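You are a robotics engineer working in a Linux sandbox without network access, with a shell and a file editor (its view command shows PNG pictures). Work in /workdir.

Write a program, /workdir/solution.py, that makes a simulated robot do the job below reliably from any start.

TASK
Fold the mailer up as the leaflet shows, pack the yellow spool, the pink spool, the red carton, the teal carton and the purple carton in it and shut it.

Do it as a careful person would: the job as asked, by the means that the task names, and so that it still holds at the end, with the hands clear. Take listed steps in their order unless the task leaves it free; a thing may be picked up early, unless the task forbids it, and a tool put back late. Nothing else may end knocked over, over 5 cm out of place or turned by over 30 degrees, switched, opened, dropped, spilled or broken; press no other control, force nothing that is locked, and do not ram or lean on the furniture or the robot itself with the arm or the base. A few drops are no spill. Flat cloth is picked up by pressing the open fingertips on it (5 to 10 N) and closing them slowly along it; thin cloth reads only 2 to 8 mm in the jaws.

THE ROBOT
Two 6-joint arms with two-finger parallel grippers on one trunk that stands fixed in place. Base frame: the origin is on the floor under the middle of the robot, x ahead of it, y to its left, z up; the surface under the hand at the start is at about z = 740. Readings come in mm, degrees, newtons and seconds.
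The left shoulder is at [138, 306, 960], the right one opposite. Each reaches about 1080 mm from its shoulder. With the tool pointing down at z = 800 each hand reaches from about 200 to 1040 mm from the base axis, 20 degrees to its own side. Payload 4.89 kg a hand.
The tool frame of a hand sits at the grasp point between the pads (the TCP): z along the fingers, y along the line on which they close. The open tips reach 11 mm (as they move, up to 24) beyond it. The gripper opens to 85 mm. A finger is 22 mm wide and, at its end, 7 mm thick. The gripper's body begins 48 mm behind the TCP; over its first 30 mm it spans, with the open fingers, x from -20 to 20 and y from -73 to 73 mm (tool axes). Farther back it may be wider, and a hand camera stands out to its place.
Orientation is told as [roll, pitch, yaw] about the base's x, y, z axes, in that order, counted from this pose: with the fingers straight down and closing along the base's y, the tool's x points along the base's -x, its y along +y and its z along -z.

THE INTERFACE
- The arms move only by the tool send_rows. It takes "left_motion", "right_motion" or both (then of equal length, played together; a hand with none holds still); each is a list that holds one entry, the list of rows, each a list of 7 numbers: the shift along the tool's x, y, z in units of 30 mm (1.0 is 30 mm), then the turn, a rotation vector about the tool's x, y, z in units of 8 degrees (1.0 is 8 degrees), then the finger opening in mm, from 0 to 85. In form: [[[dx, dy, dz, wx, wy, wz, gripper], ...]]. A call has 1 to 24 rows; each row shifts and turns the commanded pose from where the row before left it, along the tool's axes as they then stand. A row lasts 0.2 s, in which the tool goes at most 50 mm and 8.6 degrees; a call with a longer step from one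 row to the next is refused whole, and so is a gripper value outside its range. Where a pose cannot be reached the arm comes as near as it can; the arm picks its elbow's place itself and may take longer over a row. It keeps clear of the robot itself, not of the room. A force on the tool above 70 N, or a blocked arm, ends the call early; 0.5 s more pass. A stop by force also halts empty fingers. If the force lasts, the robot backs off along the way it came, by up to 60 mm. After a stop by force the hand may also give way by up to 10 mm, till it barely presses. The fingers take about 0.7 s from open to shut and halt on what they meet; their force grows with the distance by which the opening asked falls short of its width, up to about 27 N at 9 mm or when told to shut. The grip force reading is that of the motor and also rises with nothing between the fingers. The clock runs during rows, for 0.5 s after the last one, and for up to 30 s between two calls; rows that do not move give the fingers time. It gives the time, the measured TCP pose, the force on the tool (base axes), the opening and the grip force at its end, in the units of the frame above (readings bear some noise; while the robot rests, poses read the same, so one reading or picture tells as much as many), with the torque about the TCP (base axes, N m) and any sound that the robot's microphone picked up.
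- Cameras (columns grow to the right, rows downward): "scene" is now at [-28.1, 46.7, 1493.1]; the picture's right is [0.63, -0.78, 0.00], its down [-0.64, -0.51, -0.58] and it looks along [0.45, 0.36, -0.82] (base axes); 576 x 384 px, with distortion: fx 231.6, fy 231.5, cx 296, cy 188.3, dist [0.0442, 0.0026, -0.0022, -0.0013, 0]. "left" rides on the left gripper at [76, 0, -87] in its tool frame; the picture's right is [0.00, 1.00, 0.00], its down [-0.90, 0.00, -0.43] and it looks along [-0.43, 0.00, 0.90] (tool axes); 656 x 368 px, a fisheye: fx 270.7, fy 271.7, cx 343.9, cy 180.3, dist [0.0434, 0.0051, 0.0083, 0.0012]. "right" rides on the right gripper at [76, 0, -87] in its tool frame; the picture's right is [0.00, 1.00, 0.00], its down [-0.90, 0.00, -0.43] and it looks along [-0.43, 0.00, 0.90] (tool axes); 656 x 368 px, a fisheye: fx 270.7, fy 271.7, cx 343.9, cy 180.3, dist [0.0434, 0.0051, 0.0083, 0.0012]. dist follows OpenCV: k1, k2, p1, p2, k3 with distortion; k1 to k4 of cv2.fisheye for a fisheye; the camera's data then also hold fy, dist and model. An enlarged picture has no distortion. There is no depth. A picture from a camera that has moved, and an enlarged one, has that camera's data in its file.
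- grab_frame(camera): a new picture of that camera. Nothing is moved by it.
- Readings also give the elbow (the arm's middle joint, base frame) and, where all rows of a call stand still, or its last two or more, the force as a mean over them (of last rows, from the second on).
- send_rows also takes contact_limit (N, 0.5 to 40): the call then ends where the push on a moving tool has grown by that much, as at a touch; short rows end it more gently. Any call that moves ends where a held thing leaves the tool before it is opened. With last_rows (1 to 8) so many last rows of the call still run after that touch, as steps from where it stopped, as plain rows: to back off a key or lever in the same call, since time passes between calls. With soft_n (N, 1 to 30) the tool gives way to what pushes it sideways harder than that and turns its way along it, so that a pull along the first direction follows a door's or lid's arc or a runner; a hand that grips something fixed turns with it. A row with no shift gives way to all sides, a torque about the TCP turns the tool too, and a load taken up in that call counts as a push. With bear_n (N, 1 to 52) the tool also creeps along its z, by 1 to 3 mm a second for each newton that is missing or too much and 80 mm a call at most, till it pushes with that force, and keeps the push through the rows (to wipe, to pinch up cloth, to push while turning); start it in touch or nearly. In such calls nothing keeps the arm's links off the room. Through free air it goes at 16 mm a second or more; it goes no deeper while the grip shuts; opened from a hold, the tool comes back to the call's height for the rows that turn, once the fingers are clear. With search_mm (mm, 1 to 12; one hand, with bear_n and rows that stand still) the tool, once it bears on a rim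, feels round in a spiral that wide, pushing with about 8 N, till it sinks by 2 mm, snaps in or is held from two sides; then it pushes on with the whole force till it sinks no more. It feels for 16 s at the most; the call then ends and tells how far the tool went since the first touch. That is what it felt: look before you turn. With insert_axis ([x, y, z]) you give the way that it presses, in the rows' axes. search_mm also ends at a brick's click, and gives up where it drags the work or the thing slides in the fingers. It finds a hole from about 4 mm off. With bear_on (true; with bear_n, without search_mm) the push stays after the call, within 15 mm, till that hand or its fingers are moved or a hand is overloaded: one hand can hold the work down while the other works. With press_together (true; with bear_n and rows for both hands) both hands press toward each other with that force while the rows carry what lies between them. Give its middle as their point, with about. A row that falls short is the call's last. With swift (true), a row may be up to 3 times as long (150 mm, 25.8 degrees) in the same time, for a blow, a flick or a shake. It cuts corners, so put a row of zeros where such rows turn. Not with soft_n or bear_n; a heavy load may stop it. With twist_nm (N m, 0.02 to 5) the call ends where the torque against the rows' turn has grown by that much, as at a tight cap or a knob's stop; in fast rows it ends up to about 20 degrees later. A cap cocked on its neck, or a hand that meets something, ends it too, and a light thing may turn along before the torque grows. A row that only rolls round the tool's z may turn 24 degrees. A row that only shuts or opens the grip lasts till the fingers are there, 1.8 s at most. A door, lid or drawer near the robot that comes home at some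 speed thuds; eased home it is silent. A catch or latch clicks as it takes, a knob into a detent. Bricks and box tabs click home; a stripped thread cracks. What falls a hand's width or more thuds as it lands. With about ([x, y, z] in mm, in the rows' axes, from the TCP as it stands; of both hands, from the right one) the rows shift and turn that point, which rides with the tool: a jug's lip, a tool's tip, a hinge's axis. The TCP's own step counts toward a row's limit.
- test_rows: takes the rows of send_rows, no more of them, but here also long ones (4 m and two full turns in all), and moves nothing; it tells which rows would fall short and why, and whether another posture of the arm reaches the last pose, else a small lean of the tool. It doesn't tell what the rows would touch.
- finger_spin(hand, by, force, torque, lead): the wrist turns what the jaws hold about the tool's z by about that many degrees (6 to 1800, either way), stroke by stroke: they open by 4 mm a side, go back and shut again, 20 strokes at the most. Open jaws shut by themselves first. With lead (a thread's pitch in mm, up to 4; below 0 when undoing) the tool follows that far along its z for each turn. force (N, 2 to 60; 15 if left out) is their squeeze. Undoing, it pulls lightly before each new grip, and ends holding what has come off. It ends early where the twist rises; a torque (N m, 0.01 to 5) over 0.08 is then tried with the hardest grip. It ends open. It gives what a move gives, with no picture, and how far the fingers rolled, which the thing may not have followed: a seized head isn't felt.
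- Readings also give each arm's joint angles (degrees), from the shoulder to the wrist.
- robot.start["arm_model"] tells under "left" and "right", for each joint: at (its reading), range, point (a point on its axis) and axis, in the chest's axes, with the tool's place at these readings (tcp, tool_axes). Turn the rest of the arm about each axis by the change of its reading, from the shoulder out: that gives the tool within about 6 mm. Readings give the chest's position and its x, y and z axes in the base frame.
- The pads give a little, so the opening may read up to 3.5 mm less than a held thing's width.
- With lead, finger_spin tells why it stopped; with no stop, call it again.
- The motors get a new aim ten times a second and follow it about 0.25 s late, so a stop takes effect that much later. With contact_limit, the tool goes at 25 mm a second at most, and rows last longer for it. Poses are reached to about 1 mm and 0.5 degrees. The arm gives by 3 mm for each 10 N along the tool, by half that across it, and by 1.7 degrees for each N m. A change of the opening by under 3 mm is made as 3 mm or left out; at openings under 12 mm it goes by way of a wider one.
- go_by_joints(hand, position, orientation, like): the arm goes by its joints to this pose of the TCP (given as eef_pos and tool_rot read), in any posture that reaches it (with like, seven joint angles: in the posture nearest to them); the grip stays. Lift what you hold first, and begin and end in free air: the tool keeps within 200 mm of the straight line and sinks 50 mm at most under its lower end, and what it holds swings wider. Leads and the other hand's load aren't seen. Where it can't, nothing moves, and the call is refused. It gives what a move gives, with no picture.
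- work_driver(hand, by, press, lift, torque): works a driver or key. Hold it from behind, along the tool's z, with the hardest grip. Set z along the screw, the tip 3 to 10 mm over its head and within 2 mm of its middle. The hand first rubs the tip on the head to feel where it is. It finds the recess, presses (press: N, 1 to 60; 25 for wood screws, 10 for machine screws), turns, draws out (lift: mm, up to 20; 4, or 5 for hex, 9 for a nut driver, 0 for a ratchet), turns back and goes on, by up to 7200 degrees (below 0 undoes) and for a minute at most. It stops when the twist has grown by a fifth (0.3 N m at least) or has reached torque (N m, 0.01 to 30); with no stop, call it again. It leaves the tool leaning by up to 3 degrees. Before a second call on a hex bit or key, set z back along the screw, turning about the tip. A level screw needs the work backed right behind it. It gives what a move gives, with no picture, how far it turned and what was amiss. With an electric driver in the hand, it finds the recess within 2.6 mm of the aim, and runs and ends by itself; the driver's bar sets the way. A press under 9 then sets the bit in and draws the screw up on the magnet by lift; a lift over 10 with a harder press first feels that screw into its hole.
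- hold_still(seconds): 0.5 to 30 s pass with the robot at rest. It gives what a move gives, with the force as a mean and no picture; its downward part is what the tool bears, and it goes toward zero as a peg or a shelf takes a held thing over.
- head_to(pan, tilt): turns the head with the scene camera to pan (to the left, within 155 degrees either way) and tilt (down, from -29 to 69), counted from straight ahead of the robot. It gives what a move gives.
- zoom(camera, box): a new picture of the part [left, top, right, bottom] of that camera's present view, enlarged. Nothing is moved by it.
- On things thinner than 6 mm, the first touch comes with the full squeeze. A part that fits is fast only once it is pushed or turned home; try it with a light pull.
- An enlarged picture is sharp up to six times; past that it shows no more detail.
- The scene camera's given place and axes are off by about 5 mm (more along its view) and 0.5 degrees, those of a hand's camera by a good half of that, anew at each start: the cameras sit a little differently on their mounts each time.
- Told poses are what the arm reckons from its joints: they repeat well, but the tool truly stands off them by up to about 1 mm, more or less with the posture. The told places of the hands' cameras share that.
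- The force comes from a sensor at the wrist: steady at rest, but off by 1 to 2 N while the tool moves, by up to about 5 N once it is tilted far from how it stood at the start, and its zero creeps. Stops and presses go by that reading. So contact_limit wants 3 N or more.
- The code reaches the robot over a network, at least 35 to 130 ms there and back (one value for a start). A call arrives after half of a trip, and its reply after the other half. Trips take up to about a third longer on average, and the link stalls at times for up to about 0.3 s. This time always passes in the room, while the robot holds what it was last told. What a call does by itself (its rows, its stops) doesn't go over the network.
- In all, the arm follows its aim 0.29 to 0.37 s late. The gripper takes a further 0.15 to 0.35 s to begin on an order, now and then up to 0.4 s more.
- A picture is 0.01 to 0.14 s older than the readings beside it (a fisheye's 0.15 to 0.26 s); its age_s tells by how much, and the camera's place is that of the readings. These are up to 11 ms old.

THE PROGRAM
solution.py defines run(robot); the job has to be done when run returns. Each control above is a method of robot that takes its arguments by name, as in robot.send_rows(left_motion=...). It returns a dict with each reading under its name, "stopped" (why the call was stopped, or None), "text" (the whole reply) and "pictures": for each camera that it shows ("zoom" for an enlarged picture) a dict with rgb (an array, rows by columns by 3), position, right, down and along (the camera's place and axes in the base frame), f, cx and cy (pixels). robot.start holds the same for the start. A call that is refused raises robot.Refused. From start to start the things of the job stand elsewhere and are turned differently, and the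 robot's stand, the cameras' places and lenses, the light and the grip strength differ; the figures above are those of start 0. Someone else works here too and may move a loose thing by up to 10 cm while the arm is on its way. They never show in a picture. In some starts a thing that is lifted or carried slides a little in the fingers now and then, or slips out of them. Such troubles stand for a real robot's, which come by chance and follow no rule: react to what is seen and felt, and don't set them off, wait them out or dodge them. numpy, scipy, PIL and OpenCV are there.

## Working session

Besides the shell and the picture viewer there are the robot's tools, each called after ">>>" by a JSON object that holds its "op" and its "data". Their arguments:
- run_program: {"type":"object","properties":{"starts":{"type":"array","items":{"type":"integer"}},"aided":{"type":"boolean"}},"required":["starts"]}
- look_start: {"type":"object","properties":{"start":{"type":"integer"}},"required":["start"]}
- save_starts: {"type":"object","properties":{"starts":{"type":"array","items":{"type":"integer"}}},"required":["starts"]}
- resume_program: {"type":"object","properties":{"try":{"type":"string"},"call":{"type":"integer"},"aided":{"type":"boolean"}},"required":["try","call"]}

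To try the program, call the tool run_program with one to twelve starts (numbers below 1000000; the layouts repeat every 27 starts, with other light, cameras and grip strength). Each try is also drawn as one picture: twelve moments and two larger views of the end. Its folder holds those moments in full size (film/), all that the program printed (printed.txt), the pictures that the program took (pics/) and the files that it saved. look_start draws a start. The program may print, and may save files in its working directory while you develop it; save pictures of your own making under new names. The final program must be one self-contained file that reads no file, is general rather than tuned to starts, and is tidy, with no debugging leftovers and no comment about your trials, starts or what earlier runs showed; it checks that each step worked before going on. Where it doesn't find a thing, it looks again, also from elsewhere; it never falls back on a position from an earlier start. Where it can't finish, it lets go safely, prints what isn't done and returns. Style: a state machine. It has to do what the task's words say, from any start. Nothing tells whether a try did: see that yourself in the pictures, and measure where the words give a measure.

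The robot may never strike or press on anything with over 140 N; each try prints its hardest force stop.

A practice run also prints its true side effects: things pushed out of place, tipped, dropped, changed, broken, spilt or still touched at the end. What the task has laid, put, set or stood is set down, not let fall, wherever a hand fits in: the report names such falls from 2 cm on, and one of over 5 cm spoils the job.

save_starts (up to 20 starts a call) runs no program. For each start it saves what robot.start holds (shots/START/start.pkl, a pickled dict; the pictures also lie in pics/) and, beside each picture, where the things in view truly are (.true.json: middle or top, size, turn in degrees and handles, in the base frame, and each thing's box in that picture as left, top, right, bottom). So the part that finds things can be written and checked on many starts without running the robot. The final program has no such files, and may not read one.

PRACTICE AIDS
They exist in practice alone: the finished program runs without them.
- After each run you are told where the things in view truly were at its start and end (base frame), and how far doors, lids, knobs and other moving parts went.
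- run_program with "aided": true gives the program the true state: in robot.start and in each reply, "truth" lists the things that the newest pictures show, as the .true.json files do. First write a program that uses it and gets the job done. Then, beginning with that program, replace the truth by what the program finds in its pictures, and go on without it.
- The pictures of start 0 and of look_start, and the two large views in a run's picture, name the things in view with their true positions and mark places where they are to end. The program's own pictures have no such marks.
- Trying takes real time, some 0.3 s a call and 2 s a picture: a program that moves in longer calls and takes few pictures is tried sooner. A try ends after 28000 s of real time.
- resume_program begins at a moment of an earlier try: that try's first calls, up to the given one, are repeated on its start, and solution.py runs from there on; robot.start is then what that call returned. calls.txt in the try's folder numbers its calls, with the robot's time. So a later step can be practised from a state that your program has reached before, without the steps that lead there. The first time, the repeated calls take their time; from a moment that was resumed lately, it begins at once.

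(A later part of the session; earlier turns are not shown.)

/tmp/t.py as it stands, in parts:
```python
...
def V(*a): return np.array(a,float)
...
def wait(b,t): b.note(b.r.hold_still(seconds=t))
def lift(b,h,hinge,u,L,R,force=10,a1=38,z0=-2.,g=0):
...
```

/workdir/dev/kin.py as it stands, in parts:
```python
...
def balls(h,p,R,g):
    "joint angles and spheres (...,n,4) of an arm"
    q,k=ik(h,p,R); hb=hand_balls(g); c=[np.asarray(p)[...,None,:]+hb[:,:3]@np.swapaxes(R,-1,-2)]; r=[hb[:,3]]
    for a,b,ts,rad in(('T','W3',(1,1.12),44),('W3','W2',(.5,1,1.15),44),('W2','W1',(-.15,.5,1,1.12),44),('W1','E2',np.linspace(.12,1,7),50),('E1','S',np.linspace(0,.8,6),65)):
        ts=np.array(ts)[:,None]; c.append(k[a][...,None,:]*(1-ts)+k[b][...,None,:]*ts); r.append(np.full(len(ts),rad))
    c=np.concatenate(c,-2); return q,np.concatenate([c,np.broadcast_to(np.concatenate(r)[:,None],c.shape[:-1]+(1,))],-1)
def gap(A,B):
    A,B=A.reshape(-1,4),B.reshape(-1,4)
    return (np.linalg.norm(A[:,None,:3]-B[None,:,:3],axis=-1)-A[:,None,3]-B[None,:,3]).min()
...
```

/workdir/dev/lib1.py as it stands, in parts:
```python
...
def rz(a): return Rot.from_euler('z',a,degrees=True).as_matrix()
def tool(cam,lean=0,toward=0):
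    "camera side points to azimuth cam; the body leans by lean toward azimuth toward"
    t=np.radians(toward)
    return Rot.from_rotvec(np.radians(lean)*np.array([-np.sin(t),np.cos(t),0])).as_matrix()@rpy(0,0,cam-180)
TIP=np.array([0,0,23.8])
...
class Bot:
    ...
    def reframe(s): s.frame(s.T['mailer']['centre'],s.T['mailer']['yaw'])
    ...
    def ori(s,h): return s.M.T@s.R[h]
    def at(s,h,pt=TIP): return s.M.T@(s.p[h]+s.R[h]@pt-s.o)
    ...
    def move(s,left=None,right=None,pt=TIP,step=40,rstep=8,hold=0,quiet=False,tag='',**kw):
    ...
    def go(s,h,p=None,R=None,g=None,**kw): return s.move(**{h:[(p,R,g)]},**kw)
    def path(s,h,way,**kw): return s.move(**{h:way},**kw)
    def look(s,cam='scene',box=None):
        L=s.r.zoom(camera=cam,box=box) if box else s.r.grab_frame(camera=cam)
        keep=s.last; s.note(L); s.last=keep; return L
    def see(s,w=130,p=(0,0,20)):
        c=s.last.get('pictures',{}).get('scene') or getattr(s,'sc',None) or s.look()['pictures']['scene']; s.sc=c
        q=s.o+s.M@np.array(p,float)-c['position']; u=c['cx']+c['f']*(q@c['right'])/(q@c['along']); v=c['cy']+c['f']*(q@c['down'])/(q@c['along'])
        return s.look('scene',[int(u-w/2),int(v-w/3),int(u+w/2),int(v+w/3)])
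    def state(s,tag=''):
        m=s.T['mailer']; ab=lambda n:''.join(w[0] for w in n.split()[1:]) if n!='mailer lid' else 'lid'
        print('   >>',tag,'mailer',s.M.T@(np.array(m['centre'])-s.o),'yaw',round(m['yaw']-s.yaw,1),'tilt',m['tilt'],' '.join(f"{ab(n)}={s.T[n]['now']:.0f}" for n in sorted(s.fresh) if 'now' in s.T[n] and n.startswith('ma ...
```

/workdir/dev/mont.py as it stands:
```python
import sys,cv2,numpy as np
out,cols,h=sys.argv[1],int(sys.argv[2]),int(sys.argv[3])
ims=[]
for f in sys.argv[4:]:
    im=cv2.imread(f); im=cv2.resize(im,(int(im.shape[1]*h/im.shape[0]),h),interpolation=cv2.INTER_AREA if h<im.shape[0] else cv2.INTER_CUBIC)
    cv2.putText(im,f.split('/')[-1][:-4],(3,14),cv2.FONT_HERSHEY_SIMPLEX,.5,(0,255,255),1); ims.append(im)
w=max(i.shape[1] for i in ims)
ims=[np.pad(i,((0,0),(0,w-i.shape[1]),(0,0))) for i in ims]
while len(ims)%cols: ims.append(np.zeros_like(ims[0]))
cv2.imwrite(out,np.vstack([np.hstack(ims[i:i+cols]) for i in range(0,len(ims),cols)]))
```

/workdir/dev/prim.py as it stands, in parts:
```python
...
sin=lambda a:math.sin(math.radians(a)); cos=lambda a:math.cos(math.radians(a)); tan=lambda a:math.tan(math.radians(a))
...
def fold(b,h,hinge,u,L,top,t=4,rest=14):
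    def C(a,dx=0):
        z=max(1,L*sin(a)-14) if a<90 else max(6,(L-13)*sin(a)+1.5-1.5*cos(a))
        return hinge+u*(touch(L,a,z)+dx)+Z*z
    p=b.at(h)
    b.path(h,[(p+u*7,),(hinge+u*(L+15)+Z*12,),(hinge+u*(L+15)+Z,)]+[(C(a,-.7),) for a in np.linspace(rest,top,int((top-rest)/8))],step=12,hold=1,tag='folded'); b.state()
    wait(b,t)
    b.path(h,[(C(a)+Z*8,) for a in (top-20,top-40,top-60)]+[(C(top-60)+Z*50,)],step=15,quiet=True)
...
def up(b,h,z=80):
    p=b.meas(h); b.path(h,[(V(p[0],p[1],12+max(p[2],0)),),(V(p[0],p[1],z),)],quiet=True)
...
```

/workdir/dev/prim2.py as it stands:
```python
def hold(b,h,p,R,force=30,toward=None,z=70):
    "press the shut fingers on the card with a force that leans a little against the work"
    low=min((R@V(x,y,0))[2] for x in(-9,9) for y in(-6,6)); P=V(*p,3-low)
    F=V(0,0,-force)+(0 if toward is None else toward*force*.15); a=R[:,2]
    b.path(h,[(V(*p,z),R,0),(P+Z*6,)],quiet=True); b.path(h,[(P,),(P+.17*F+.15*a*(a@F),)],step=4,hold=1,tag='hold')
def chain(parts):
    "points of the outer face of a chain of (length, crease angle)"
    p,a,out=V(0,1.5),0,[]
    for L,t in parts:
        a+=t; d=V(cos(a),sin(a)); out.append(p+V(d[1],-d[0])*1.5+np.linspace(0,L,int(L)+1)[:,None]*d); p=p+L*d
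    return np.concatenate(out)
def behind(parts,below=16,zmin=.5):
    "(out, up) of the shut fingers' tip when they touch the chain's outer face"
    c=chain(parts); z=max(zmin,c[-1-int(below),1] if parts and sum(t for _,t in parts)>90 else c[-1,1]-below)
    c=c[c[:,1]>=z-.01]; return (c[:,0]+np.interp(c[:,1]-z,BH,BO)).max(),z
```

>>> {"op": "resume_program", "data": {"try": "022_start14", "call": 66, "aided": true}}

```text
start 14: the program ran to its end; ended at 137 s after 4 calls; force stops 0; side effects: order box is still touched; order box inner is still touched; picture: runs/023_start14/film.png
truly, at the start (base frame, mm): mailer middle [426.0, 31.0, 741.0], turned -87.0 degrees; yellow spool middle [546.0, 274.0, 748.0], turned 2.0 degrees; mailer inside top [428.0, 31.0, 743.0], turned -87.0 degrees; pink spool middle [309.0, 229.0, 748.0], turned -6.0 degrees; red carton middle [454.0, -235.0, 748.0], turned -16.0 degrees; teal carton middle [366.0, -307.0, 748.0], turned 8.0 degrees; purple carton middle [548.0, -317.0, 748.0], turned 27.0 degrees; leaflet middle [776.0, 353.0, 873.0], turned -92.0 degrees; mailer left lid wing middle [609.0, 155.0, 741.0], turned to 0.0 degrees (shut 90.0, open 0.0); mailer left back ear middle [515.0, 161.0, 741.0], turned to 0.0 degrees (shut 90.0, open 0.0); mailer left side middle [420.0, 156.0, 741.0], turned to 0.0 degrees (shut 90.0, open 0.0); mailer lid middle [612.0, 40.0, 741.0], turned to -0.0 degrees (shut 90.0, open 0.0); mailer back wall middle [522.0, 35.0, 741.0], turned to -0.0 degrees (shut 90.0, open 0.0); mailer lid flap middle [698.0, 44.0, 741.0], turned to 0.0 degrees (shut 90.0, open 0.0); red bead pot middle [515.0, 510.0, 753.0], turned -90.0 degrees; mailer left front ear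 middle [322.0, 151.0, 741.0], turned to -0.0 degrees (shut 90.0, open 0.0)
truly, at the end (base frame, mm): mailer middle [428.0, 30.0, 741.0], turned -87.0 degrees; yellow spool middle [546.0, 274.0, 748.0], turned 2.0 degrees; mailer inside top [430.0, 30.0, 743.0], turned -87.0 degrees; pink spool middle [309.0, 229.0, 748.0], turned -6.0 degrees; red carton middle [454.0, -235.0, 748.0], turned -16.0 degrees; teal carton middle [366.0, -307.0, 748.0], turned 8.0 degrees; purple carton middle [548.0, -317.0, 748.0], turned 27.0 degrees; mailer wall top middle [355.0, 27.0, 791.0], turned to 63.6 degrees (shut 90.0, open 0.0); mailer inner wall middle [381.0, 28.0, 799.0], turned to 16.5 degrees (shut 90.0, open 0.0); mailer front wall middle [354.0, 27.0, 766.0], turned to 85.3 degrees (shut 90.0, open 0.0); mailer back wall middle [524.0, 35.0, 741.0], turned to 0.0 degrees (shut 90.0, open 0.0); mailer left front ear middle [360.0, 103.0, 769.0], turned to 97.8 degrees (shut 90.0, open 0.0); mailer right front ear middle [367.0, -49.0, 769.0], turned to 97.9 degrees (shut 90.0, open 0.0); mailer left back ear middle [497.0, 112.0, 769.0], turned to 79.8 degrees (shut 90.0, open 0.0); mailer right back ear middle [505.0, -45.0, 769.0], turned to 78.9 degrees (shut 90.0, open 0.0); mailer left side middle [423.0, 135.0, 765.0], turned to 81.7 degrees (shut 90.0, open 0.0)
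truly, parts that move: mailer left lid wing turns from 90 (shut) to 0 (open) degrees: 0 at the start, 0 to 0 on the way, 0 at the end; mailer left back ear turns from 90 (shut) to 0 (open) degrees: 0 at the start, 0 to 79.9 on the way, 79.8 at the end; mailer left side turns from 90 (shut) to 0 (open) degrees: 0 at the start, 0 to 81.7 on the way, 81.7 at the end; mailer lid turns from 90 (shut) to 0 (open) degrees: -0 at the start, -0 to -0 on the way, -0 at the end; mailer back wall turns from 90 (shut) to 0 (open) degrees: -0 at the start, -0 to -0 on the way, 0 at the end; mailer lid flap turns from 90 (shut) to 0 (open) degrees: 0 at the start, 0 to 0 on the way, 0 at the end; mailer left front ear turns from 90 (shut) to 0 (open) degrees: -0 at the start, -0 to 104.5 on the way, 97.8 at the end; mailer right side turns from 90 (shut) to 0 (open) degrees: 72.7 at the start, 72.7 to 72.7 on the way, 72.7 at the end
   >>  mailer [1.1 0.9 1. ] yaw 0.0 tilt 0 bw=0 fw=85 iw=16 lbe=80 lfe=98 ls=82 rbe=79 rfe=98 wt=64
front wall 85.3 [  0.2 -73.1  26. ] [  0.3 -71.1   1. ] []
wall top 63.6 [  0.2 -72.1  51. ] [  0.1 -75.1  49. ] []
inner wall 16.5 [  0.6 -46.1  59. ] [  0.4 -69.1  53. ] [array([  0.4, -31.1,  63. ])]
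right front ear 97.9 [ 76.8 -64.1  29. ] [105.6 -67.6  26. ] [array([ 53.9, -60.9,  29. ])]
```

```bash
cd /workdir; python dev/mont.py dev/m.png 2 520 $(ls runs/023_start14/pics/*.png | tail -4)
```

```text
(no output)
```

View /workdir/dev/m.png

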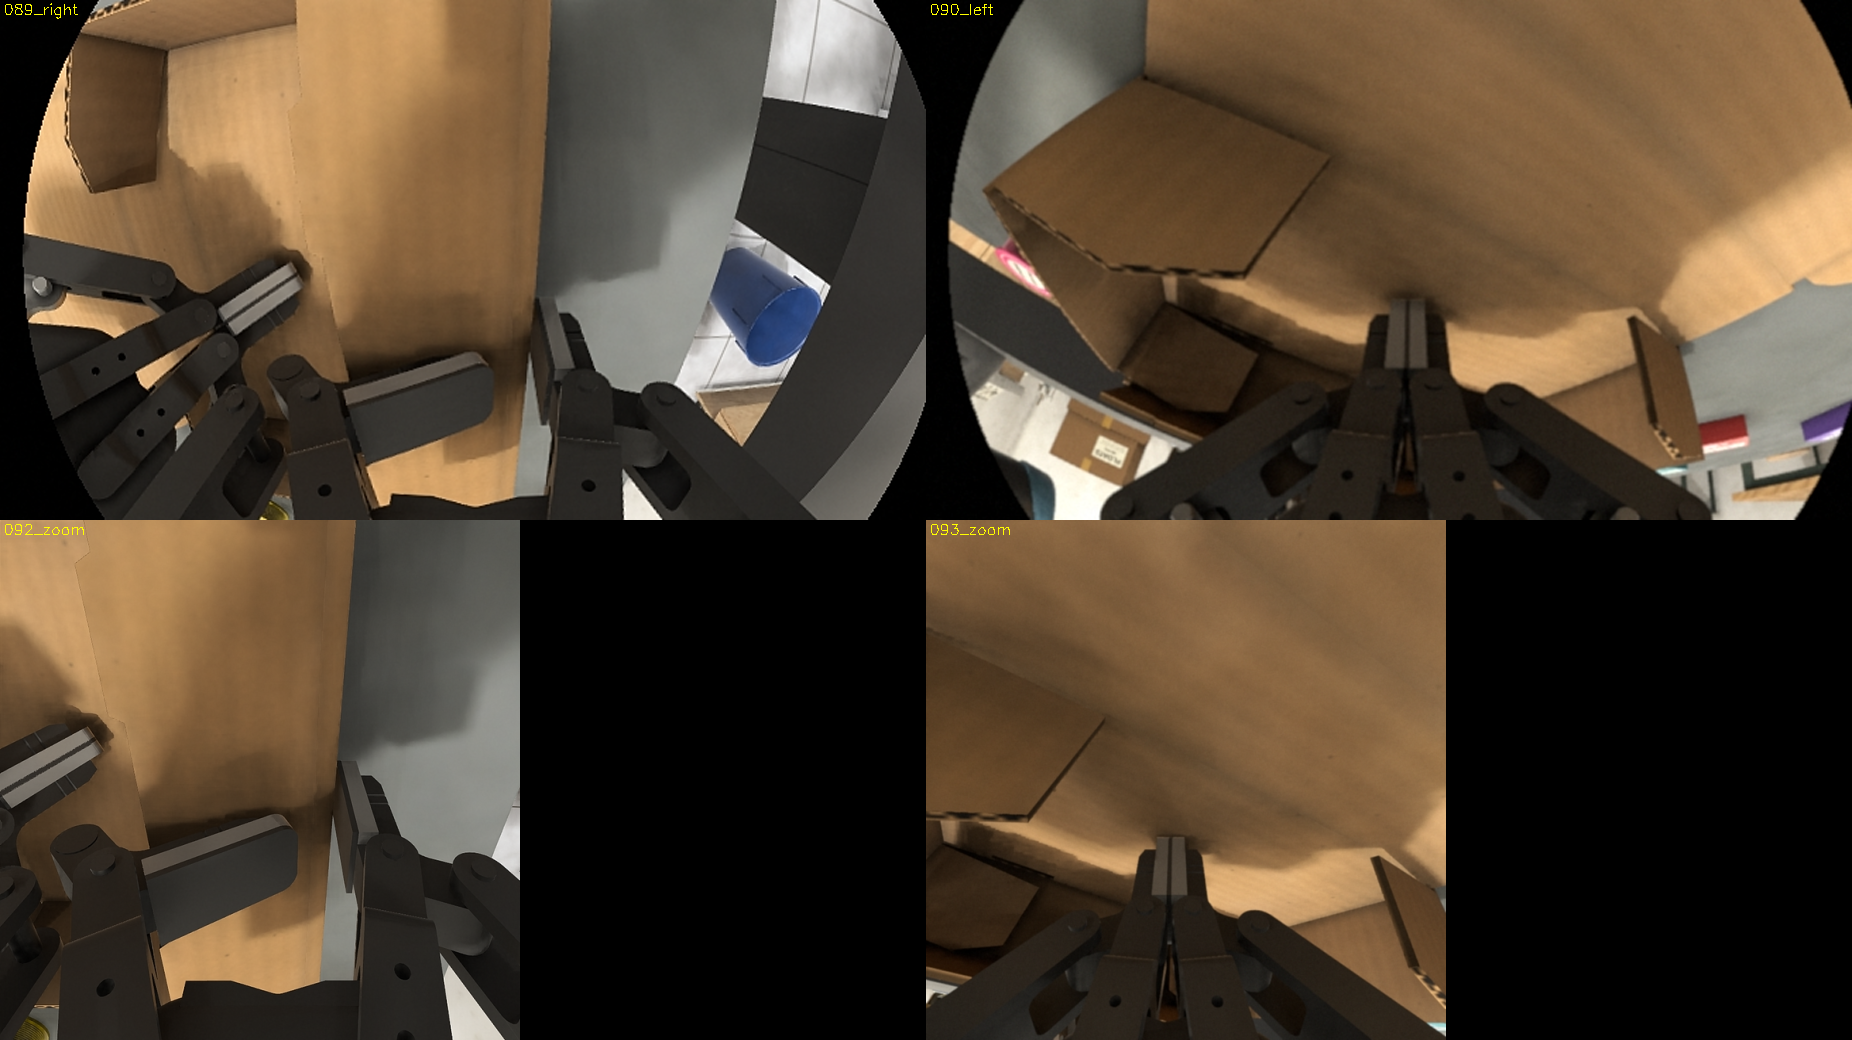

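```bash
cd /workdir
cat > dev/e8.py <<'E'
def front(b,h,o,x=25):
    hg,u,L=V(x,-71.5,0),V(0,-1,0),100.5
    lift(b,h,V(x,-121,0),u,51,tool(0),force=14,a1=52); wait(b,1.5); b.state()
    p=b.at(h)
    b.path(h,[(p+u*12,),(hg+u*(L+13)+Z*25,),(hg+u*(L+13)+Z*.5,)],step=15,hold=1,quiet=True)
    def C(a,c):
        x,z=behind([(48,a),(7,c*.6),(45.5,c*.4)]); return hg+u*x+Z*z
    b.path(h,[(C(*ac),) for ac in[(0,20),(0,35),(0,48),(10,52),(20,52),(30,50)]]+[(C(a,48),tool(0,(a-30)/4,0)) for a in(40,50,60,70,80,88)],step=15,hold=1,tag='up'); b.state()
    for cs in((60,75,90),(100,110)):
        b.path(h,[(C(88,c)+Z*2,) for c in cs],step=8,hold=1,tag=f'roll{cs}'); b.state()
    b.see()
    b.path(o,[(V(5,25,30),),(V(-50,30,100),tool(150,25,140)),(V(-65,-30,100),tool(180,18,180),40),(V(-60,-61,75),)],hold=2,tag='over'); b.state()
    b.look(o)
    b.go(o,V(-60,-61,42),step=6,hold=1,tag='on'); b.state()
    b.go(o,V(-60,-59,28),None,32,step=4,hold=1,tag='down'); b.state(); b.look(o)
    b.go(o,V(-60,-61,14),None,26,step=4,hold=1,tag='down'); b.state(); b.look(o)
    b.go(h,b.at(h)+V(30,0,70),quiet=True)
    b.go(o,V(-60,-67,14),None,14,hold=2,tag='near'); b.state()
    b.go(o,V(-60,-68,14),None,3,hold=4,tag='pinch'); b.state(); b.look(o)
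    b.go(o,None,None,30,hold=2,tag='open'); b.state()
    b.go(o,V(-60,-68,120),hold=1); b.state()
def run(robot):
    b=Bot(robot,(427,31),-87); b.look(); b.reframe(); b.state()
    Rh=tool(120,28,110)
    b.move(left=[((0,20,150),tool(190),0),((0,20,100),Rh,0)],right=[((25,-180,150),tool(0),0)],quiet=True)
    hold(b,'left',(10,20),Rh,38,V(0,-1,0))
    front(b,'right','left'); b.see(); b.state()
E
cat dev/lib1.py dev/kin.py dev/prim.py dev/prim2.py > /tmp/t.py; cat >> /tmp/t.py <<'E'
M=rz(-87); o=V(427,31,740)
def B(h,p,R,g):
    R=M@R; return balls(h,o+M@V(*p)-R@TIP,R,g)
for c in(48,60,75,90,100,110): print(behind([(48,88),(7,c*.6),(45.5,c*.4)]))
A=B('right',(25,-42,42),tool(0,14.5,0),0)[1]
for p,R,g in[((10,20,0),tool(120,28,110),0),((5,25,30),tool(120,28,110),0),((-22,28,65),tool(135,26,125),0),((-50,30,100),tool(150,25,140),0),((-65,-30,100),tool(180,18,180),40),((-60,-61,75),tool(180,18,180),40),((-60,-61,14),tool(180,18,180),40)]:
    q,b=B('left',p,R,g); print(p,q,gap(A,b))
E
python /tmp/t.py; dev/mk dev/prim.py dev/prim2.py dev/e8.py
```

```text
(np.float64(-15.031620866236363), np.float64(77.16679723371493))
(np.float64(-19.81095031685657), np.float64(72.08450527471906))
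(np.float64(-24.201235688149453), np.float64(64.59768083956536))
(np.float64(-26.592910105177623), np.float64(56.30280706247929))
(np.float64(8.970054738069859), np.float64(50.584732055954575))
(np.float64(9.674262082248696), np.float64(44.904877519377465))
(10, 20, 0) [  22.2   35.5  103.6  118.5   70.6 -128.4] 15.282505790587663
(5, 25, 30) [  21.5   32.5  102.7  114.5   70.8 -129. ] 31.48022695568679
(-22, 28, 65) [  17.5   24.6  110.2  119.3   68.8 -117.4] 51.271425871554655
(-50, 30, 100) [  13.4   16.7  116.4  122.5   67.2 -105.7] 73.33673421478265
(-65, -30, 100) [ 17.4   5.1 135.3 146.8  73.2 -68.6] 51.021467360808614
(-60, -61, 75) [ 19.8   6.8 139.7 153.7  73.5 -66.1] 36.34741620156288
(-60, -61, 14) [ 19.8  18.4 141.8 167.4  73.5 -66.1] 34.662932223531826
05:51:55
```

```bash
cd /workdir; python - <<'E'
s=open('dev/e8.py').read()
s=s.replace("""        b.path(h,[(C(88,c)+Z*2,) for c in cs]""","""        b.path(h,[(D(88,c),) for c in cs]""")
s=s.replace("    b.path(h,[(C(*ac),)","""    def D(a,c):
        x,z=chain([(48,a),(7,c*.7),(45.5,c*.3)])[-18]; return hg+u*x+Z*(z+6.5*abs(tan(a+c))+1.5)
    b.path(h,[(C(*ac),)""")
open('dev/e8.py','w').write(s)
E
dev/mk dev/prim.py dev/prim2.py dev/e8.py
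```

```text
05:52:08
```

>>> {"op": "resume_program", "data": {"try": "016_start14", "call": 46, "aided": true}}

```text
start 14: the program ran to its end; ended at 154 s after 28 calls; force stops 0; side effects: none; picture: runs/024_start14/film.png
truly, at the start (base frame, mm): mailer middle [426.0, 31.0, 741.0], turned -87.0 degrees; yellow spool middle [546.0, 274.0, 748.0], turned 2.0 degrees; mailer inside top [428.0, 31.0, 743.0], turned -87.0 degrees; pink spool middle [309.0, 229.0, 748.0], turned -6.0 degrees; red carton middle [454.0, -235.0, 748.0], turned -16.0 degrees; teal carton middle [366.0, -307.0, 748.0], turned 8.0 degrees; purple carton middle [548.0, -317.0, 748.0], turned 27.0 degrees; leaflet middle [776.0, 353.0, 873.0], turned -92.0 degrees; mailer left lid wing middle [609.0, 155.0, 741.0], turned to 0.0 degrees (shut 90.0, open 0.0); mailer left back ear middle [515.0, 161.0, 741.0], turned to 0.0 degrees (shut 90.0, open 0.0); mailer left side middle [420.0, 156.0, 741.0], turned to 0.0 degrees (shut 90.0, open 0.0); mailer lid middle [612.0, 40.0, 741.0], turned to -0.0 degrees (shut 90.0, open 0.0); mailer back wall middle [522.0, 35.0, 741.0], turned to -0.0 degrees (shut 90.0, open 0.0); mailer lid flap middle [698.0, 44.0, 741.0], turned to 0.0 degrees (shut 90.0, open 0.0); red bead pot middle [515.0, 510.0, 753.0], turned -90.0 degrees; mailer left front ear middle [322.0, 151.0, 741.0], turned to -0.0 degrees (shut 90.0, open 0.0)
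truly, at the end (base frame, mm): mailer middle [437.0, 32.0, 742.0], turned -88.0 degrees; yellow spool middle [546.0, 274.0, 748.0], turned 2.0 degrees; mailer inside top [439.0, 32.0, 743.0], turned -88.0 degrees; pink spool middle [309.0, 229.0, 748.0], turned -6.0 degrees; red carton middle [454.0, -235.0, 748.0], turned -16.0 degrees; teal carton middle [366.0, -307.0, 748.0], turned 8.0 degrees; purple carton middle [548.0, -317.0, 748.0], turned 27.0 degrees; mailer inner wall middle [351.0, 28.0, 808.0], turned to 19.0 degrees (shut 90.0, open 0.0); mailer left front ear middle [361.0, 107.0, 771.0], turned to 79.9 degrees (shut 90.0, open 0.0); mailer wall top middle [338.0, 28.0, 784.0], turned to 46.8 degrees (shut 90.0, open 0.0); mailer right front ear middle [367.0, -49.0, 771.0], turned to 79.8 degrees (shut 90.0, open 0.0); mailer front wall middle [351.0, 28.0, 761.0], turned to 54.6 degrees (shut 90.0, open 0.0); mailer right side middle [441.0, -74.0, 765.0], turned to 78.9 degrees (shut 90.0, open 0.0); mailer left side middle [433.0, 138.0, 765.0], turned to 79.0 degrees (shut 90.0, open 0.0); mailer right back ear middle [513.0, -45.0, 770.0], turned to 78.7 degrees (shut 90.0, open 0.0); mailer left back ear middle [507.0, 115.0, 770.0], turned to 79.6 degrees (shut 90.0, open 0.0)
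truly, parts that move: mailer left lid wing turns from 90 (shut) to 0 (open) degrees: 0 at the start, 0 to 0 on the way, 0 at the end; mailer left back ear turns from 90 (shut) to 0 (open) degrees: 0 at the start, 0 to 79.9 on the way, 79.6 at the end; mailer left side turns from 90 (shut) to 0 (open) degrees: 0 at the start, 0 to 89.8 on the way, 79 at the end; mailer lid turns from 90 (shut) to 0 (open) degrees: -0 at the start, -0 to -0 on the way, -0 at the end; mailer back wall turns from 90 (shut) to 0 (open) degrees: -0 at the start, -0 to -0 on the way, 0 at the end; mailer lid flap turns from 90 (shut) to 0 (open) degrees: 0 at the start, 0 to 0 on the way, 0 at the end; mailer left front ear turns from 90 (shut) to 0 (open) degrees: -0 at the start, -0 to 127.2 on the way, 79.9 at the end; mailer right side turns from 90 (shut) to 0 (open) degrees: 72.7 at the start, 72.7 to 90 on the way, 78.9 at the end
w=24 lbe=80 ls=73 rbe=79 rfe=78 rs=73 wt=24
   >>  mailer [0.1 1.  1. ] yaw 0.0 tilt 0 bw=0 fw=-0 iw=24 lbe=80 ls=73 rbe=79 rfe=78 rs=73 wt=24
up 126.8s r cmd[ 25.  -56.5  77.2] got[ 24.8 -56.7  78.8] F[ 0.2 -1.3  3.8] w0.0 
   >>  mailer [0.1 1.  1. ] yaw 0.0 tilt 0 bw=0 fw=89 iw=20 lbe=80 ls=73 rbe=79 rfe=95 rs=73 wt=24
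roll(60, 75, 90) 128.9s r cmd[ 25.  -38.8  57.1] got[ 24.9 -39.1  64.2] F[ 1.7 -4.2 17.9] w0.0 
   >>  mailer [0.1 1.  1. ] yaw 0.0 tilt 0 bw=0 fw=97 iw=29 lbe=80 ls=74 rbe=79 rfe=119 rs=74 wt=37
roll(100, 110) 130.2s r cmd[ 25.  -39.   47.6] got[ 24.9 -38.1  61.5] F[ 3.1 -5.8 34.2] w0.0 
   >>  mailer [0.1 1.  1. ] yaw 0.0 tilt 0 bw=0 fw=97 iw=32 lbe=80 ls=76 rbe=79 rfe=122 rs=75 wt=41
over 133.8s l cmd[-60. -61.  75.] got[-60.1 -60.9  75.7] F[-0.1  0.3 -0.1] w40.0 
   >>  mailer [0.1 1.  1. ] yaw 0.0 tilt 0 fw=96 iw=32 lbe=80 lfe=125 ls=78 rbe=79 rfe=125 rs=78 wt=46
on 136.6s l cmd[-60. -61.  42.] got[-58.8 -53.6  53.2] F[ 1.2 10.4 24. ] w44.1 
   >>  mailer [0.1 1.  1. ] yaw 0.0 tilt 0 fw=95 iw=33 lbe=80 lfe=126 ls=79 rbe=79 rfe=127 rs=79 wt=49
down 138.9s l cmd[-60. -59.  28.] got[-58.3 -49.3  50.8] F[ 3.   9.  55.7] w40.3 
   >>  mailer [0.1 1.  1. ] yaw 0.0 tilt 0 fw=94 iw=37 lbe=80 lfe=127 ls=81 rbe=79 rfe=128 rs=81 wt=49
down 140.9s l cmd[-60. -61.  14.] got[-59.3 -56.5  28.5] F[-0.1 -2.6  5.6] w36.0 stopped in row 5 (left hand): the held thing left the tool; the commanded pose is now the measured one
   >>  mailer [0.2 4.  1. ] yaw 0.0 tilt 0 fw=92 iw=38 lbe=80 lfe=124 ls=83 rbe=79 rfe=124 rs=83 wt=52
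near 143.4s l cmd[-60. -67.  14.] got[-59.2 -65.8  16.8] F[ 2.5  0.3 14.2] w35.1 
   >>  mailer [0.2 3.  2. ] yaw 0.0 tilt 0 fw=82 iw=36 lbe=80 lfe=91 ls=90 rbe=79 rfe=92 rs=90 wt=80
pinch 145.2s l cmd[-60. -68.  14.] got[-59.5 -66.3  16.5] F[ 3.   0.3 15.9] w35.1 
   >>  mailer [-0.8  3.   2. ] yaw 0.0 tilt 0 fw=81 iw=34 lbe=80 lfe=89 ls=90 rbe=79 rfe=89 rs=90 wt=82
open 151.9s l cmd[-60. -68.  14.] got[-59.5 -66.2  16.7] F[-0.3  0.5 -0.1] w35.1 
   >>  mailer [-0.9  2.   2. ] yaw 0.0 tilt 0 fw=82 iw=34 lbe=80 lfe=89 ls=89 rbe=79 rfe=89 rs=89 wt=82
 153.4s l cmd[-60. -68. 120.] got[-60.3 -67.9 116.8] F[ 0.1  0.2 -1.2] w31.3 stopped in row 4 (left hand): the held thing left the tool; the commanded pose is now the measured one
   >>  mailer [-0.5 10.   2. ] yaw -1.0 tilt 0 fw=55 iw=19 lbe=80 lfe=80 ls=79 rbe=79 rfe=80 rs=79 wt=47
   >>  mailer [-0.5 10.   2. ] yaw -1.0 tilt 0 fw=55 iw=19 lbe=80 lfe=80 ls=79 rbe=79 rfe=80 rs=79 wt=47
```

```bash
cd /workdir; dev/pr; python dev/mont.py dev/m.png 3 330 $(ls $(ls -d runs/* | tail -1)/pics/*.png | tail -6)
```

```text
05:53:25
```

View /workdir/dev/m.png

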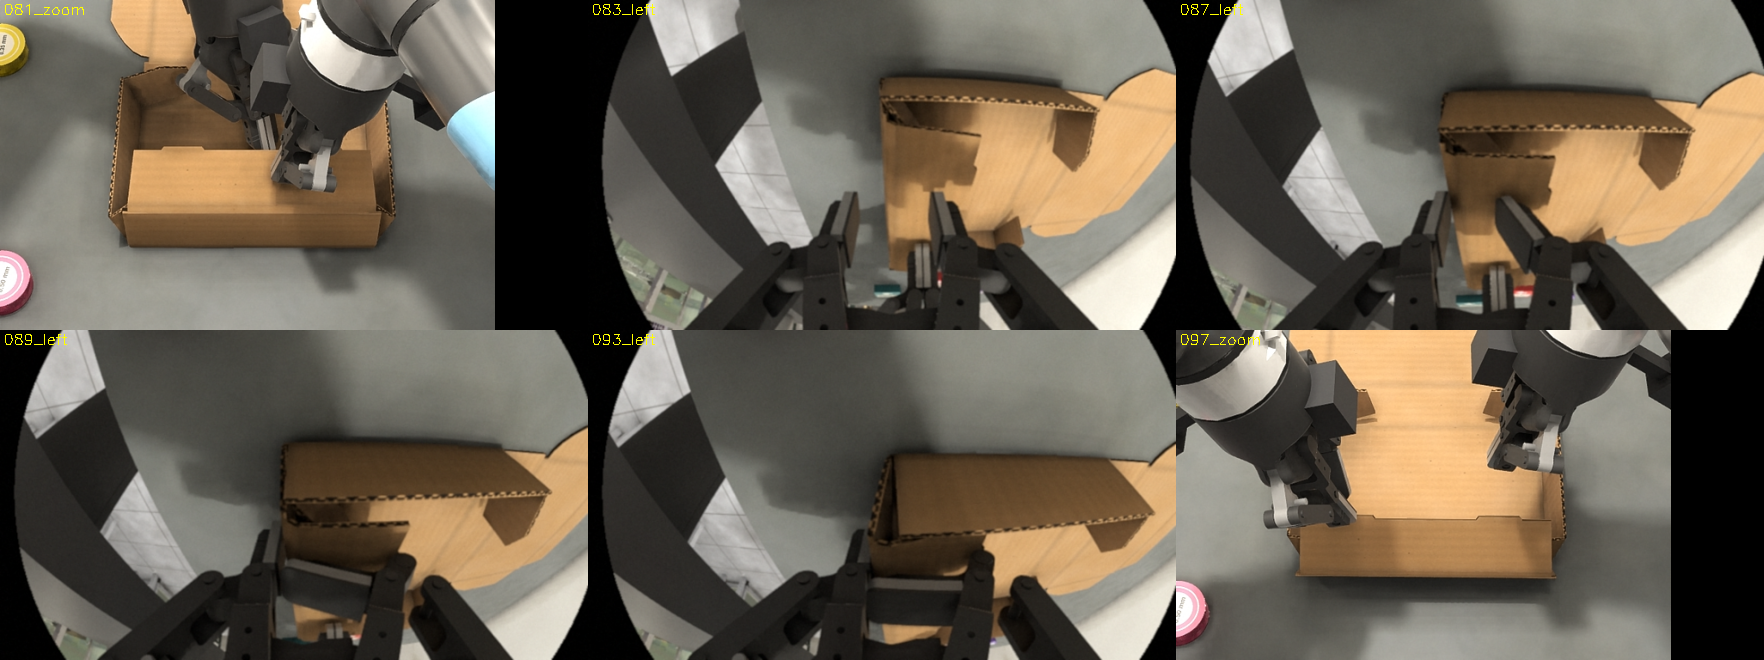

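```bash
cd /workdir
cat >> dev/prim2.py <<'E'
def ear(b,h,sx,sy,top=150,t=3,r=40,z=24,a0=-62):
    e=V(101.5*sx,68.2*sy,z)
    def P(a):
        d=V(-sx*sin(a),sy*cos(a),0); n=V(sx*cos(a),sy*sin(a),0); R=b.ori(h)
        return e+d*r+n*(1.5+11*abs(n@R[:,0])+12*abs(n@R[:,1]))
    b.path(h,[(P(a0)+Z*50,),(P(a0),)]+[(P(a),) for a in np.linspace(a0+15,top,13)],step=25,hold=1,tag=f'ear{sx},{sy}'); b.state()
    wait(b,t); b.path(h,[(P(a),) for a in(top-20,top-40,top-60,top-78)]+[(P(top-78)+Z*50,)],quiet=True,step=20); b.state('released')
E
python - <<'E'
s=open('dev/e8.py').read()
open('dev/front.py','w').write(s[:s.index('def run')])
E
cat > dev/e11.py <<'E'
def run(robot):
    b=Bot(robot)
    b.move(left=[((-65,0,120),tool(-90,15,180),0)],right=[((160,0,120),tool(-90),0)],quiet=True)
    hg,u=V(101.5,0,0),V(1,0,0)
    hold(b,'left',(-55,0),tool(-90,15,180),25,u)
    lift(b,'right',hg,u,48.2,tool(-90)); fold(b,'right',hg,u,48.2,165); up(b,'left'); b.see(); b.state(); b.reframe()
    b.move(left=[((-160,0,80),tool(-90),0)],right=[((55,0,80),tool(-90,15,0),0)],quiet=True)
    hold(b,'right',(45,0),tool(-90,15,0),25,-u)
    lift(b,'left',-hg,-u,48.2,tool(-90)); fold(b,'left',-hg,-u,48.2,165); b.see(); b.state()
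    ear(b,'left',-1,-1); ear(b,'left',-1,1); b.see()
    up(b,'right'); b.reframe()
    b.move(left=[((-55,0,80),tool(-90,15,180),0)],right=[((130,-100,80),tool(-90),0)],quiet=True)
    hold(b,'left',(-45,0),tool(-90,15,180),15)
    ear(b,'right',1,-1); ear(b,'right',1,1); up(b,'left')
    b.move(left=[((-150,0,180),tool(-90),0)],right=[((200,0,180),tool(-90),0)],quiet=True); b.see(); b.state()
E
dev/mk dev/prim.py dev/prim2.py dev/e11.py
```

```text
05:54:18
```

>>> {"op": "run_program", "data": {"starts": [14], "aided": true}}

```text
start 14: the program ran to its end; ended at 103 s after 44 calls; force stops 0; side effects: none; picture: runs/025_start14/film.png
truly, at the start (base frame, mm): mailer middle [426.0, 31.0, 741.0], turned -87.0 degrees; yellow spool middle [546.0, 274.0, 748.0], turned 2.0 degrees; mailer inside top [428.0, 31.0, 743.0], turned -87.0 degrees; pink spool middle [309.0, 229.0, 748.0], turned -6.0 degrees; red carton middle [454.0, -235.0, 748.0], turned -16.0 degrees; teal carton middle [366.0, -307.0, 748.0], turned 8.0 degrees; purple carton middle [548.0, -317.0, 748.0], turned 27.0 degrees; leaflet middle [776.0, 353.0, 873.0], turned -92.0 degrees; mailer left lid wing middle [609.0, 155.0, 741.0], turned to 0.0 degrees (shut 90.0, open 0.0); mailer left back ear middle [515.0, 161.0, 741.0], turned to 0.0 degrees (shut 90.0, open 0.0); mailer left side middle [420.0, 156.0, 741.0], turned to 0.0 degrees (shut 90.0, open 0.0); mailer lid middle [612.0, 40.0, 741.0], turned to -0.0 degrees (shut 90.0, open 0.0); mailer back wall middle [522.0, 35.0, 741.0], turned to -0.0 degrees (shut 90.0, open 0.0); mailer lid flap middle [698.0, 44.0, 741.0], turned to 0.0 degrees (shut 90.0, open 0.0); red bead pot middle [515.0,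 510.0, 753.0], turned -90.0 degrees; mailer left front ear middle [322.0, 151.0, 741.0], turned to -0.0 degrees (shut 90.0, open 0.0)
truly, at the end (base frame, mm): mailer middle [428.0, 31.0, 742.0], turned -87.0 degrees; yellow spool middle [546.0, 274.0, 748.0], turned 2.0 degrees; mailer inside top [429.0, 31.0, 743.0], turned -87.0 degrees; pink spool middle [309.0, 229.0, 748.0], turned -6.0 degrees; red carton middle [454.0, -235.0, 748.0], turned -16.0 degrees; teal carton middle [366.0, -307.0, 748.0], turned 8.0 degrees; purple carton middle [548.0, -317.0, 748.0], turned 27.0 degrees; mailer left side middle [422.0, 135.0, 766.0], turned to 84.3 degrees (shut 90.0, open 0.0); mailer right side middle [433.0, -73.0, 766.0], turned to 83.6 degrees (shut 90.0, open 0.0); mailer left front ear middle [351.0, 102.0, 768.0], turned to 81.9 degrees (shut 90.0, open 0.0); mailer left back ear middle [495.0, 112.0, 768.0], turned to 82.7 degrees (shut 90.0, open 0.0); mailer right back ear middle [503.0, -43.0, 768.0], turned to 82.8 degrees (shut 90.0, open 0.0); mailer right front ear middle [359.0, -48.0, 769.0], turned to 82.1 degrees (shut 90.0, open 0.0); mailer front wall middle [332.0, 26.0, 742.0], turned to 0.0 degrees (shut 90.0, open 0.0); mailer back wall middle [523.0, 36.0, 742.0], turned to -0.0 degrees (shut 90.0, open 0.0); mailer wall top middle [305.0, 25.0, 742.0], turned to 0.0 degrees (shut 90.0, open 0.0)
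truly, parts that move: mailer left lid wing turns from 90 (shut) to 0 (open) degrees: 0 at the start, 0 to 0 on the way, 0 at the end; mailer left back ear turns from 90 (shut) to 0 (open) degrees: 0 at the start, -68.7 to 145 on the way, 82.7 at the end; mailer left side turns from 90 (shut) to 0 (open) degrees: 0 at the start, 0 to 157.8 on the way, 84.3 at the end; mailer lid turns from 90 (shut) to 0 (open) degrees: -0 at the start, -0 to -0 on the way, -0 at the end; mailer back wall turns from 90 (shut) to 0 (open) degrees: -0 at the start, -0 to -0 on the way, -0 at the end; mailer lid flap turns from 90 (shut) to 0 (open) degrees: 0 at the start, 0 to 0 on the way, 0 at the end; mailer left front ear turns from 90 (shut) to 0 (open) degrees: -0 at the start, -68.8 to 144.1 on the way, 81.9 at the end; mailer right side turns from 90 (shut) to 0 (open) degrees: 0 at the start, 0 to 157.7 on the way, 83.6 at the end
hold 5.8s l cmd[-53.4   0.   -3.3] got[-54.6  -0.1   3.1] F[-4.4 -3.5 17.1] w0.0 
load -3.7 9.6 lifted 13.3s r cmd[143.1   0.   25.5] got[146.1  -0.4  26.3] F[11.2  0.4  2.5] w0.0 
   >>  mailer [0. 0. 1.] yaw 0.0 tilt 0 bw=0 fw=0 lbe=0 lfe=-0 ls=0 rbe=0 rfe=0 rs=34 wt=-0
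folded 18.6s r cmd[73.7 -0.  12.1] got[76.3 -0.5 18.7] F[12.8 -2.5 19.2] w0.0 
   >>  mailer [0. 0. 1.] yaw 0.0 tilt 0 bw=0 fw=-0 lbe=0 lfe=0 ls=0 rbe=-32 rfe=-32 rs=149 wt=-0
   >>  mailer [0.1 1.  2. ] yaw 0.0 tilt 0 bw=0 fw=0 lbe=0 lfe=-0 ls=0 rbe=-36 rfe=-35 rs=90 wt=-0
hold 31.5s r cmd[43.4  0.  -3.3] got[44.1  0.5  3. ] F[ 4.9 -4.1 16.3] w0.0 
load -3.7 10.0 lifted 38.8s l cmd[-143.1   -0.    25.5] got[-146.4   -0.3   25.4] F[-11.7   0.5   2. ] w0.0 
   >>  mailer [ 1.  -0.1  1. ] yaw 0.0 tilt 0 bw=0 fw=0 lbe=0 lfe=0 ls=32 rbe=-36 rfe=-35 rs=90 wt=-0
folded 44.1s l cmd[-73.7   0.   12.1] got[-76.    0.1  18.8] F[-11.2  -3.8  20.1] w0.0 
   >>  mailer [ 1.  -0.1  1. ] yaw 0.0 tilt 0 bw=0 fw=0 lbe=-33 lfe=-33 ls=149 rbe=-36 rfe=-35 rs=90 wt=-0
   >>  mailer [ 1.  -0.1  1. ] yaw 0.0 tilt 0 bw=0 fw=0 lbe=-36 lfe=-36 ls=90 rbe=-35 rfe=-35 rs=90 wt=-0
ear-1,-1 55.7s l cmd[-66.4 -42.3  24. ] got[-65.8 -41.6  23.7] F[ 0.4 -0.5 -0.1] w0.0 
   >>  mailer [0. 0. 1.] yaw 0.0 tilt 0 bw=0 fw=-0 iw=0 lfe=144 ls=86 rbe=-35 rfe=-35 rs=90 wt=0
   >> released mailer [0. 0. 1.] yaw 0.0 tilt 0 bw=0 fw=-0 iw=0 lfe=82 ls=84 rbe=-35 rfe=-35 rs=90 wt=0
ear-1,1 66.9s l cmd[-66.4  42.3  24. ] got[-66.2  42.3  24.3] F[ 0.4  0.8 -0.1] w0.0 
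   >>  mailer [0. 0. 1.] yaw 0.0 tilt 0 bw=0 fw=-0 lbe=145 lfe=82 ls=85 rbe=-35 rfe=-35 rs=90 wt=0
   >> released mailer [0. 0. 1.] yaw 0.0 tilt 0 bw=0 fw=-0 lbe=83 llw=0 ls=84 rbe=-35 rfe=-35 rs=90 wt=0
hold 78.7s l cmd[-44.4  -0.   -0.1] got[-44.5   0.2   3.2] F[-0.7 -2.3  9.1] w0.0 
ear1,-1 83.0s r cmd[ 66.4 -42.3  24. ] got[ 66.4 -42.5  24.2] F[-1.  -0.4  0.3] w0.0 
   >>  mailer [0. 0. 1.] yaw 0.0 tilt 0 bw=0 fw=-0 iw=0 lbe=83 lfe=82 ls=84 rfe=144 rs=85 wt=0
   >> released mailer [0. 0. 1.] yaw 0.0 tilt 0 bw=0 fw=-0 iw=0 lbe=83 lfe=82 ls=84 rfe=82 rs=83 wt=0
ear1,1 94.3s r cmd[66.4 42.3 24. ] got[66.1 41.4 24.7] F[-0.3  0.7 -0.1] w0.0 
   >>  mailer [0.1 1.  1. ] yaw 0.0 tilt 0 bw=0 fw=-0 lbe=83 lfe=82 ls=84 rbe=145 rfe=82 rs=85 wt=0
   >> released mailer [0.1 1.  1. ] yaw 0.0 tilt 0 bw=0 fw=-0 lbe=83 lfe=82 ls=84 rbe=83 rlw=0 rs=84 wt=0
   >>  mailer [0.1 1.  2. ] yaw 0.0 tilt 0 bw=-0 fw=0 lbe=83 lfe=82 ls=84 rbe=83 rfe=82 rs=84 wt=0
```

```bash
cd /workdir; dev/pr; python dev/mont.py dev/m.png 2 330 $(ls $(ls -d runs/* | tail -1)/pics/*zoom.png | tail -4)
```

```text
05:56:46
```

View /workdir/dev/m.png

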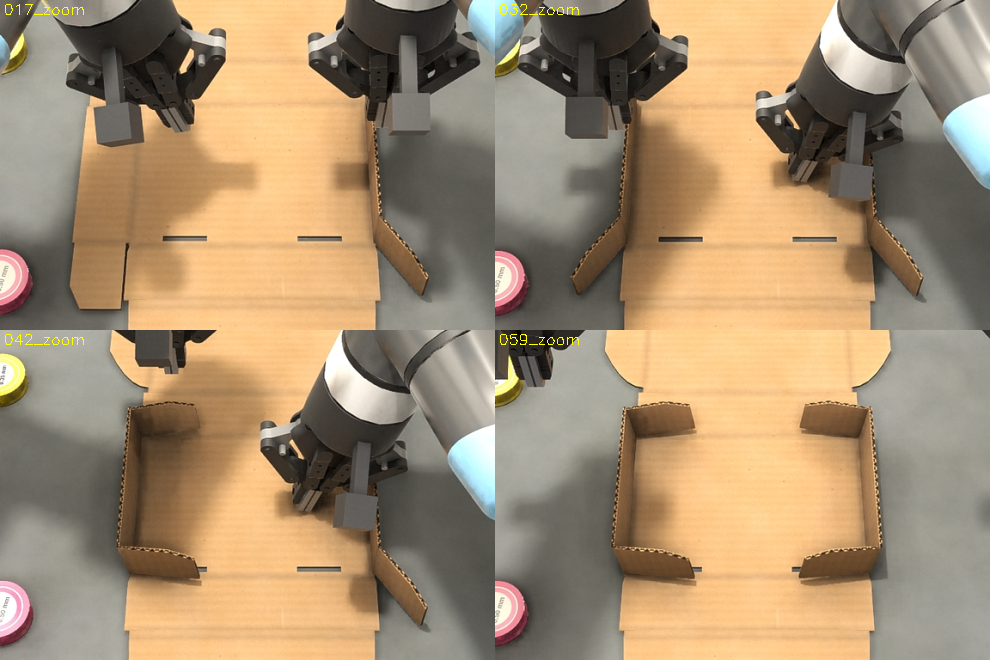

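```bash
cd /workdir
cat > dev/e8.py <<'E'
def run(robot):
    b=Bot(robot,(428,31),-87); b.look(); b.reframe(); b.state()
    Rh=tool(120,28,110)
    b.move(left=[((0,20,150),tool(190),0),((0,20,100),Rh,0)],right=[((25,-180,150),tool(0),0)],quiet=True)
    hold(b,'left',(10,20),Rh,38,V(0,-1,0))
    front(b,'right','left'); b.see(); b.state()
E
dev/mk dev/prim.py dev/prim2.py dev/front.py dev/e8.py
```

```text
05:56:58
```

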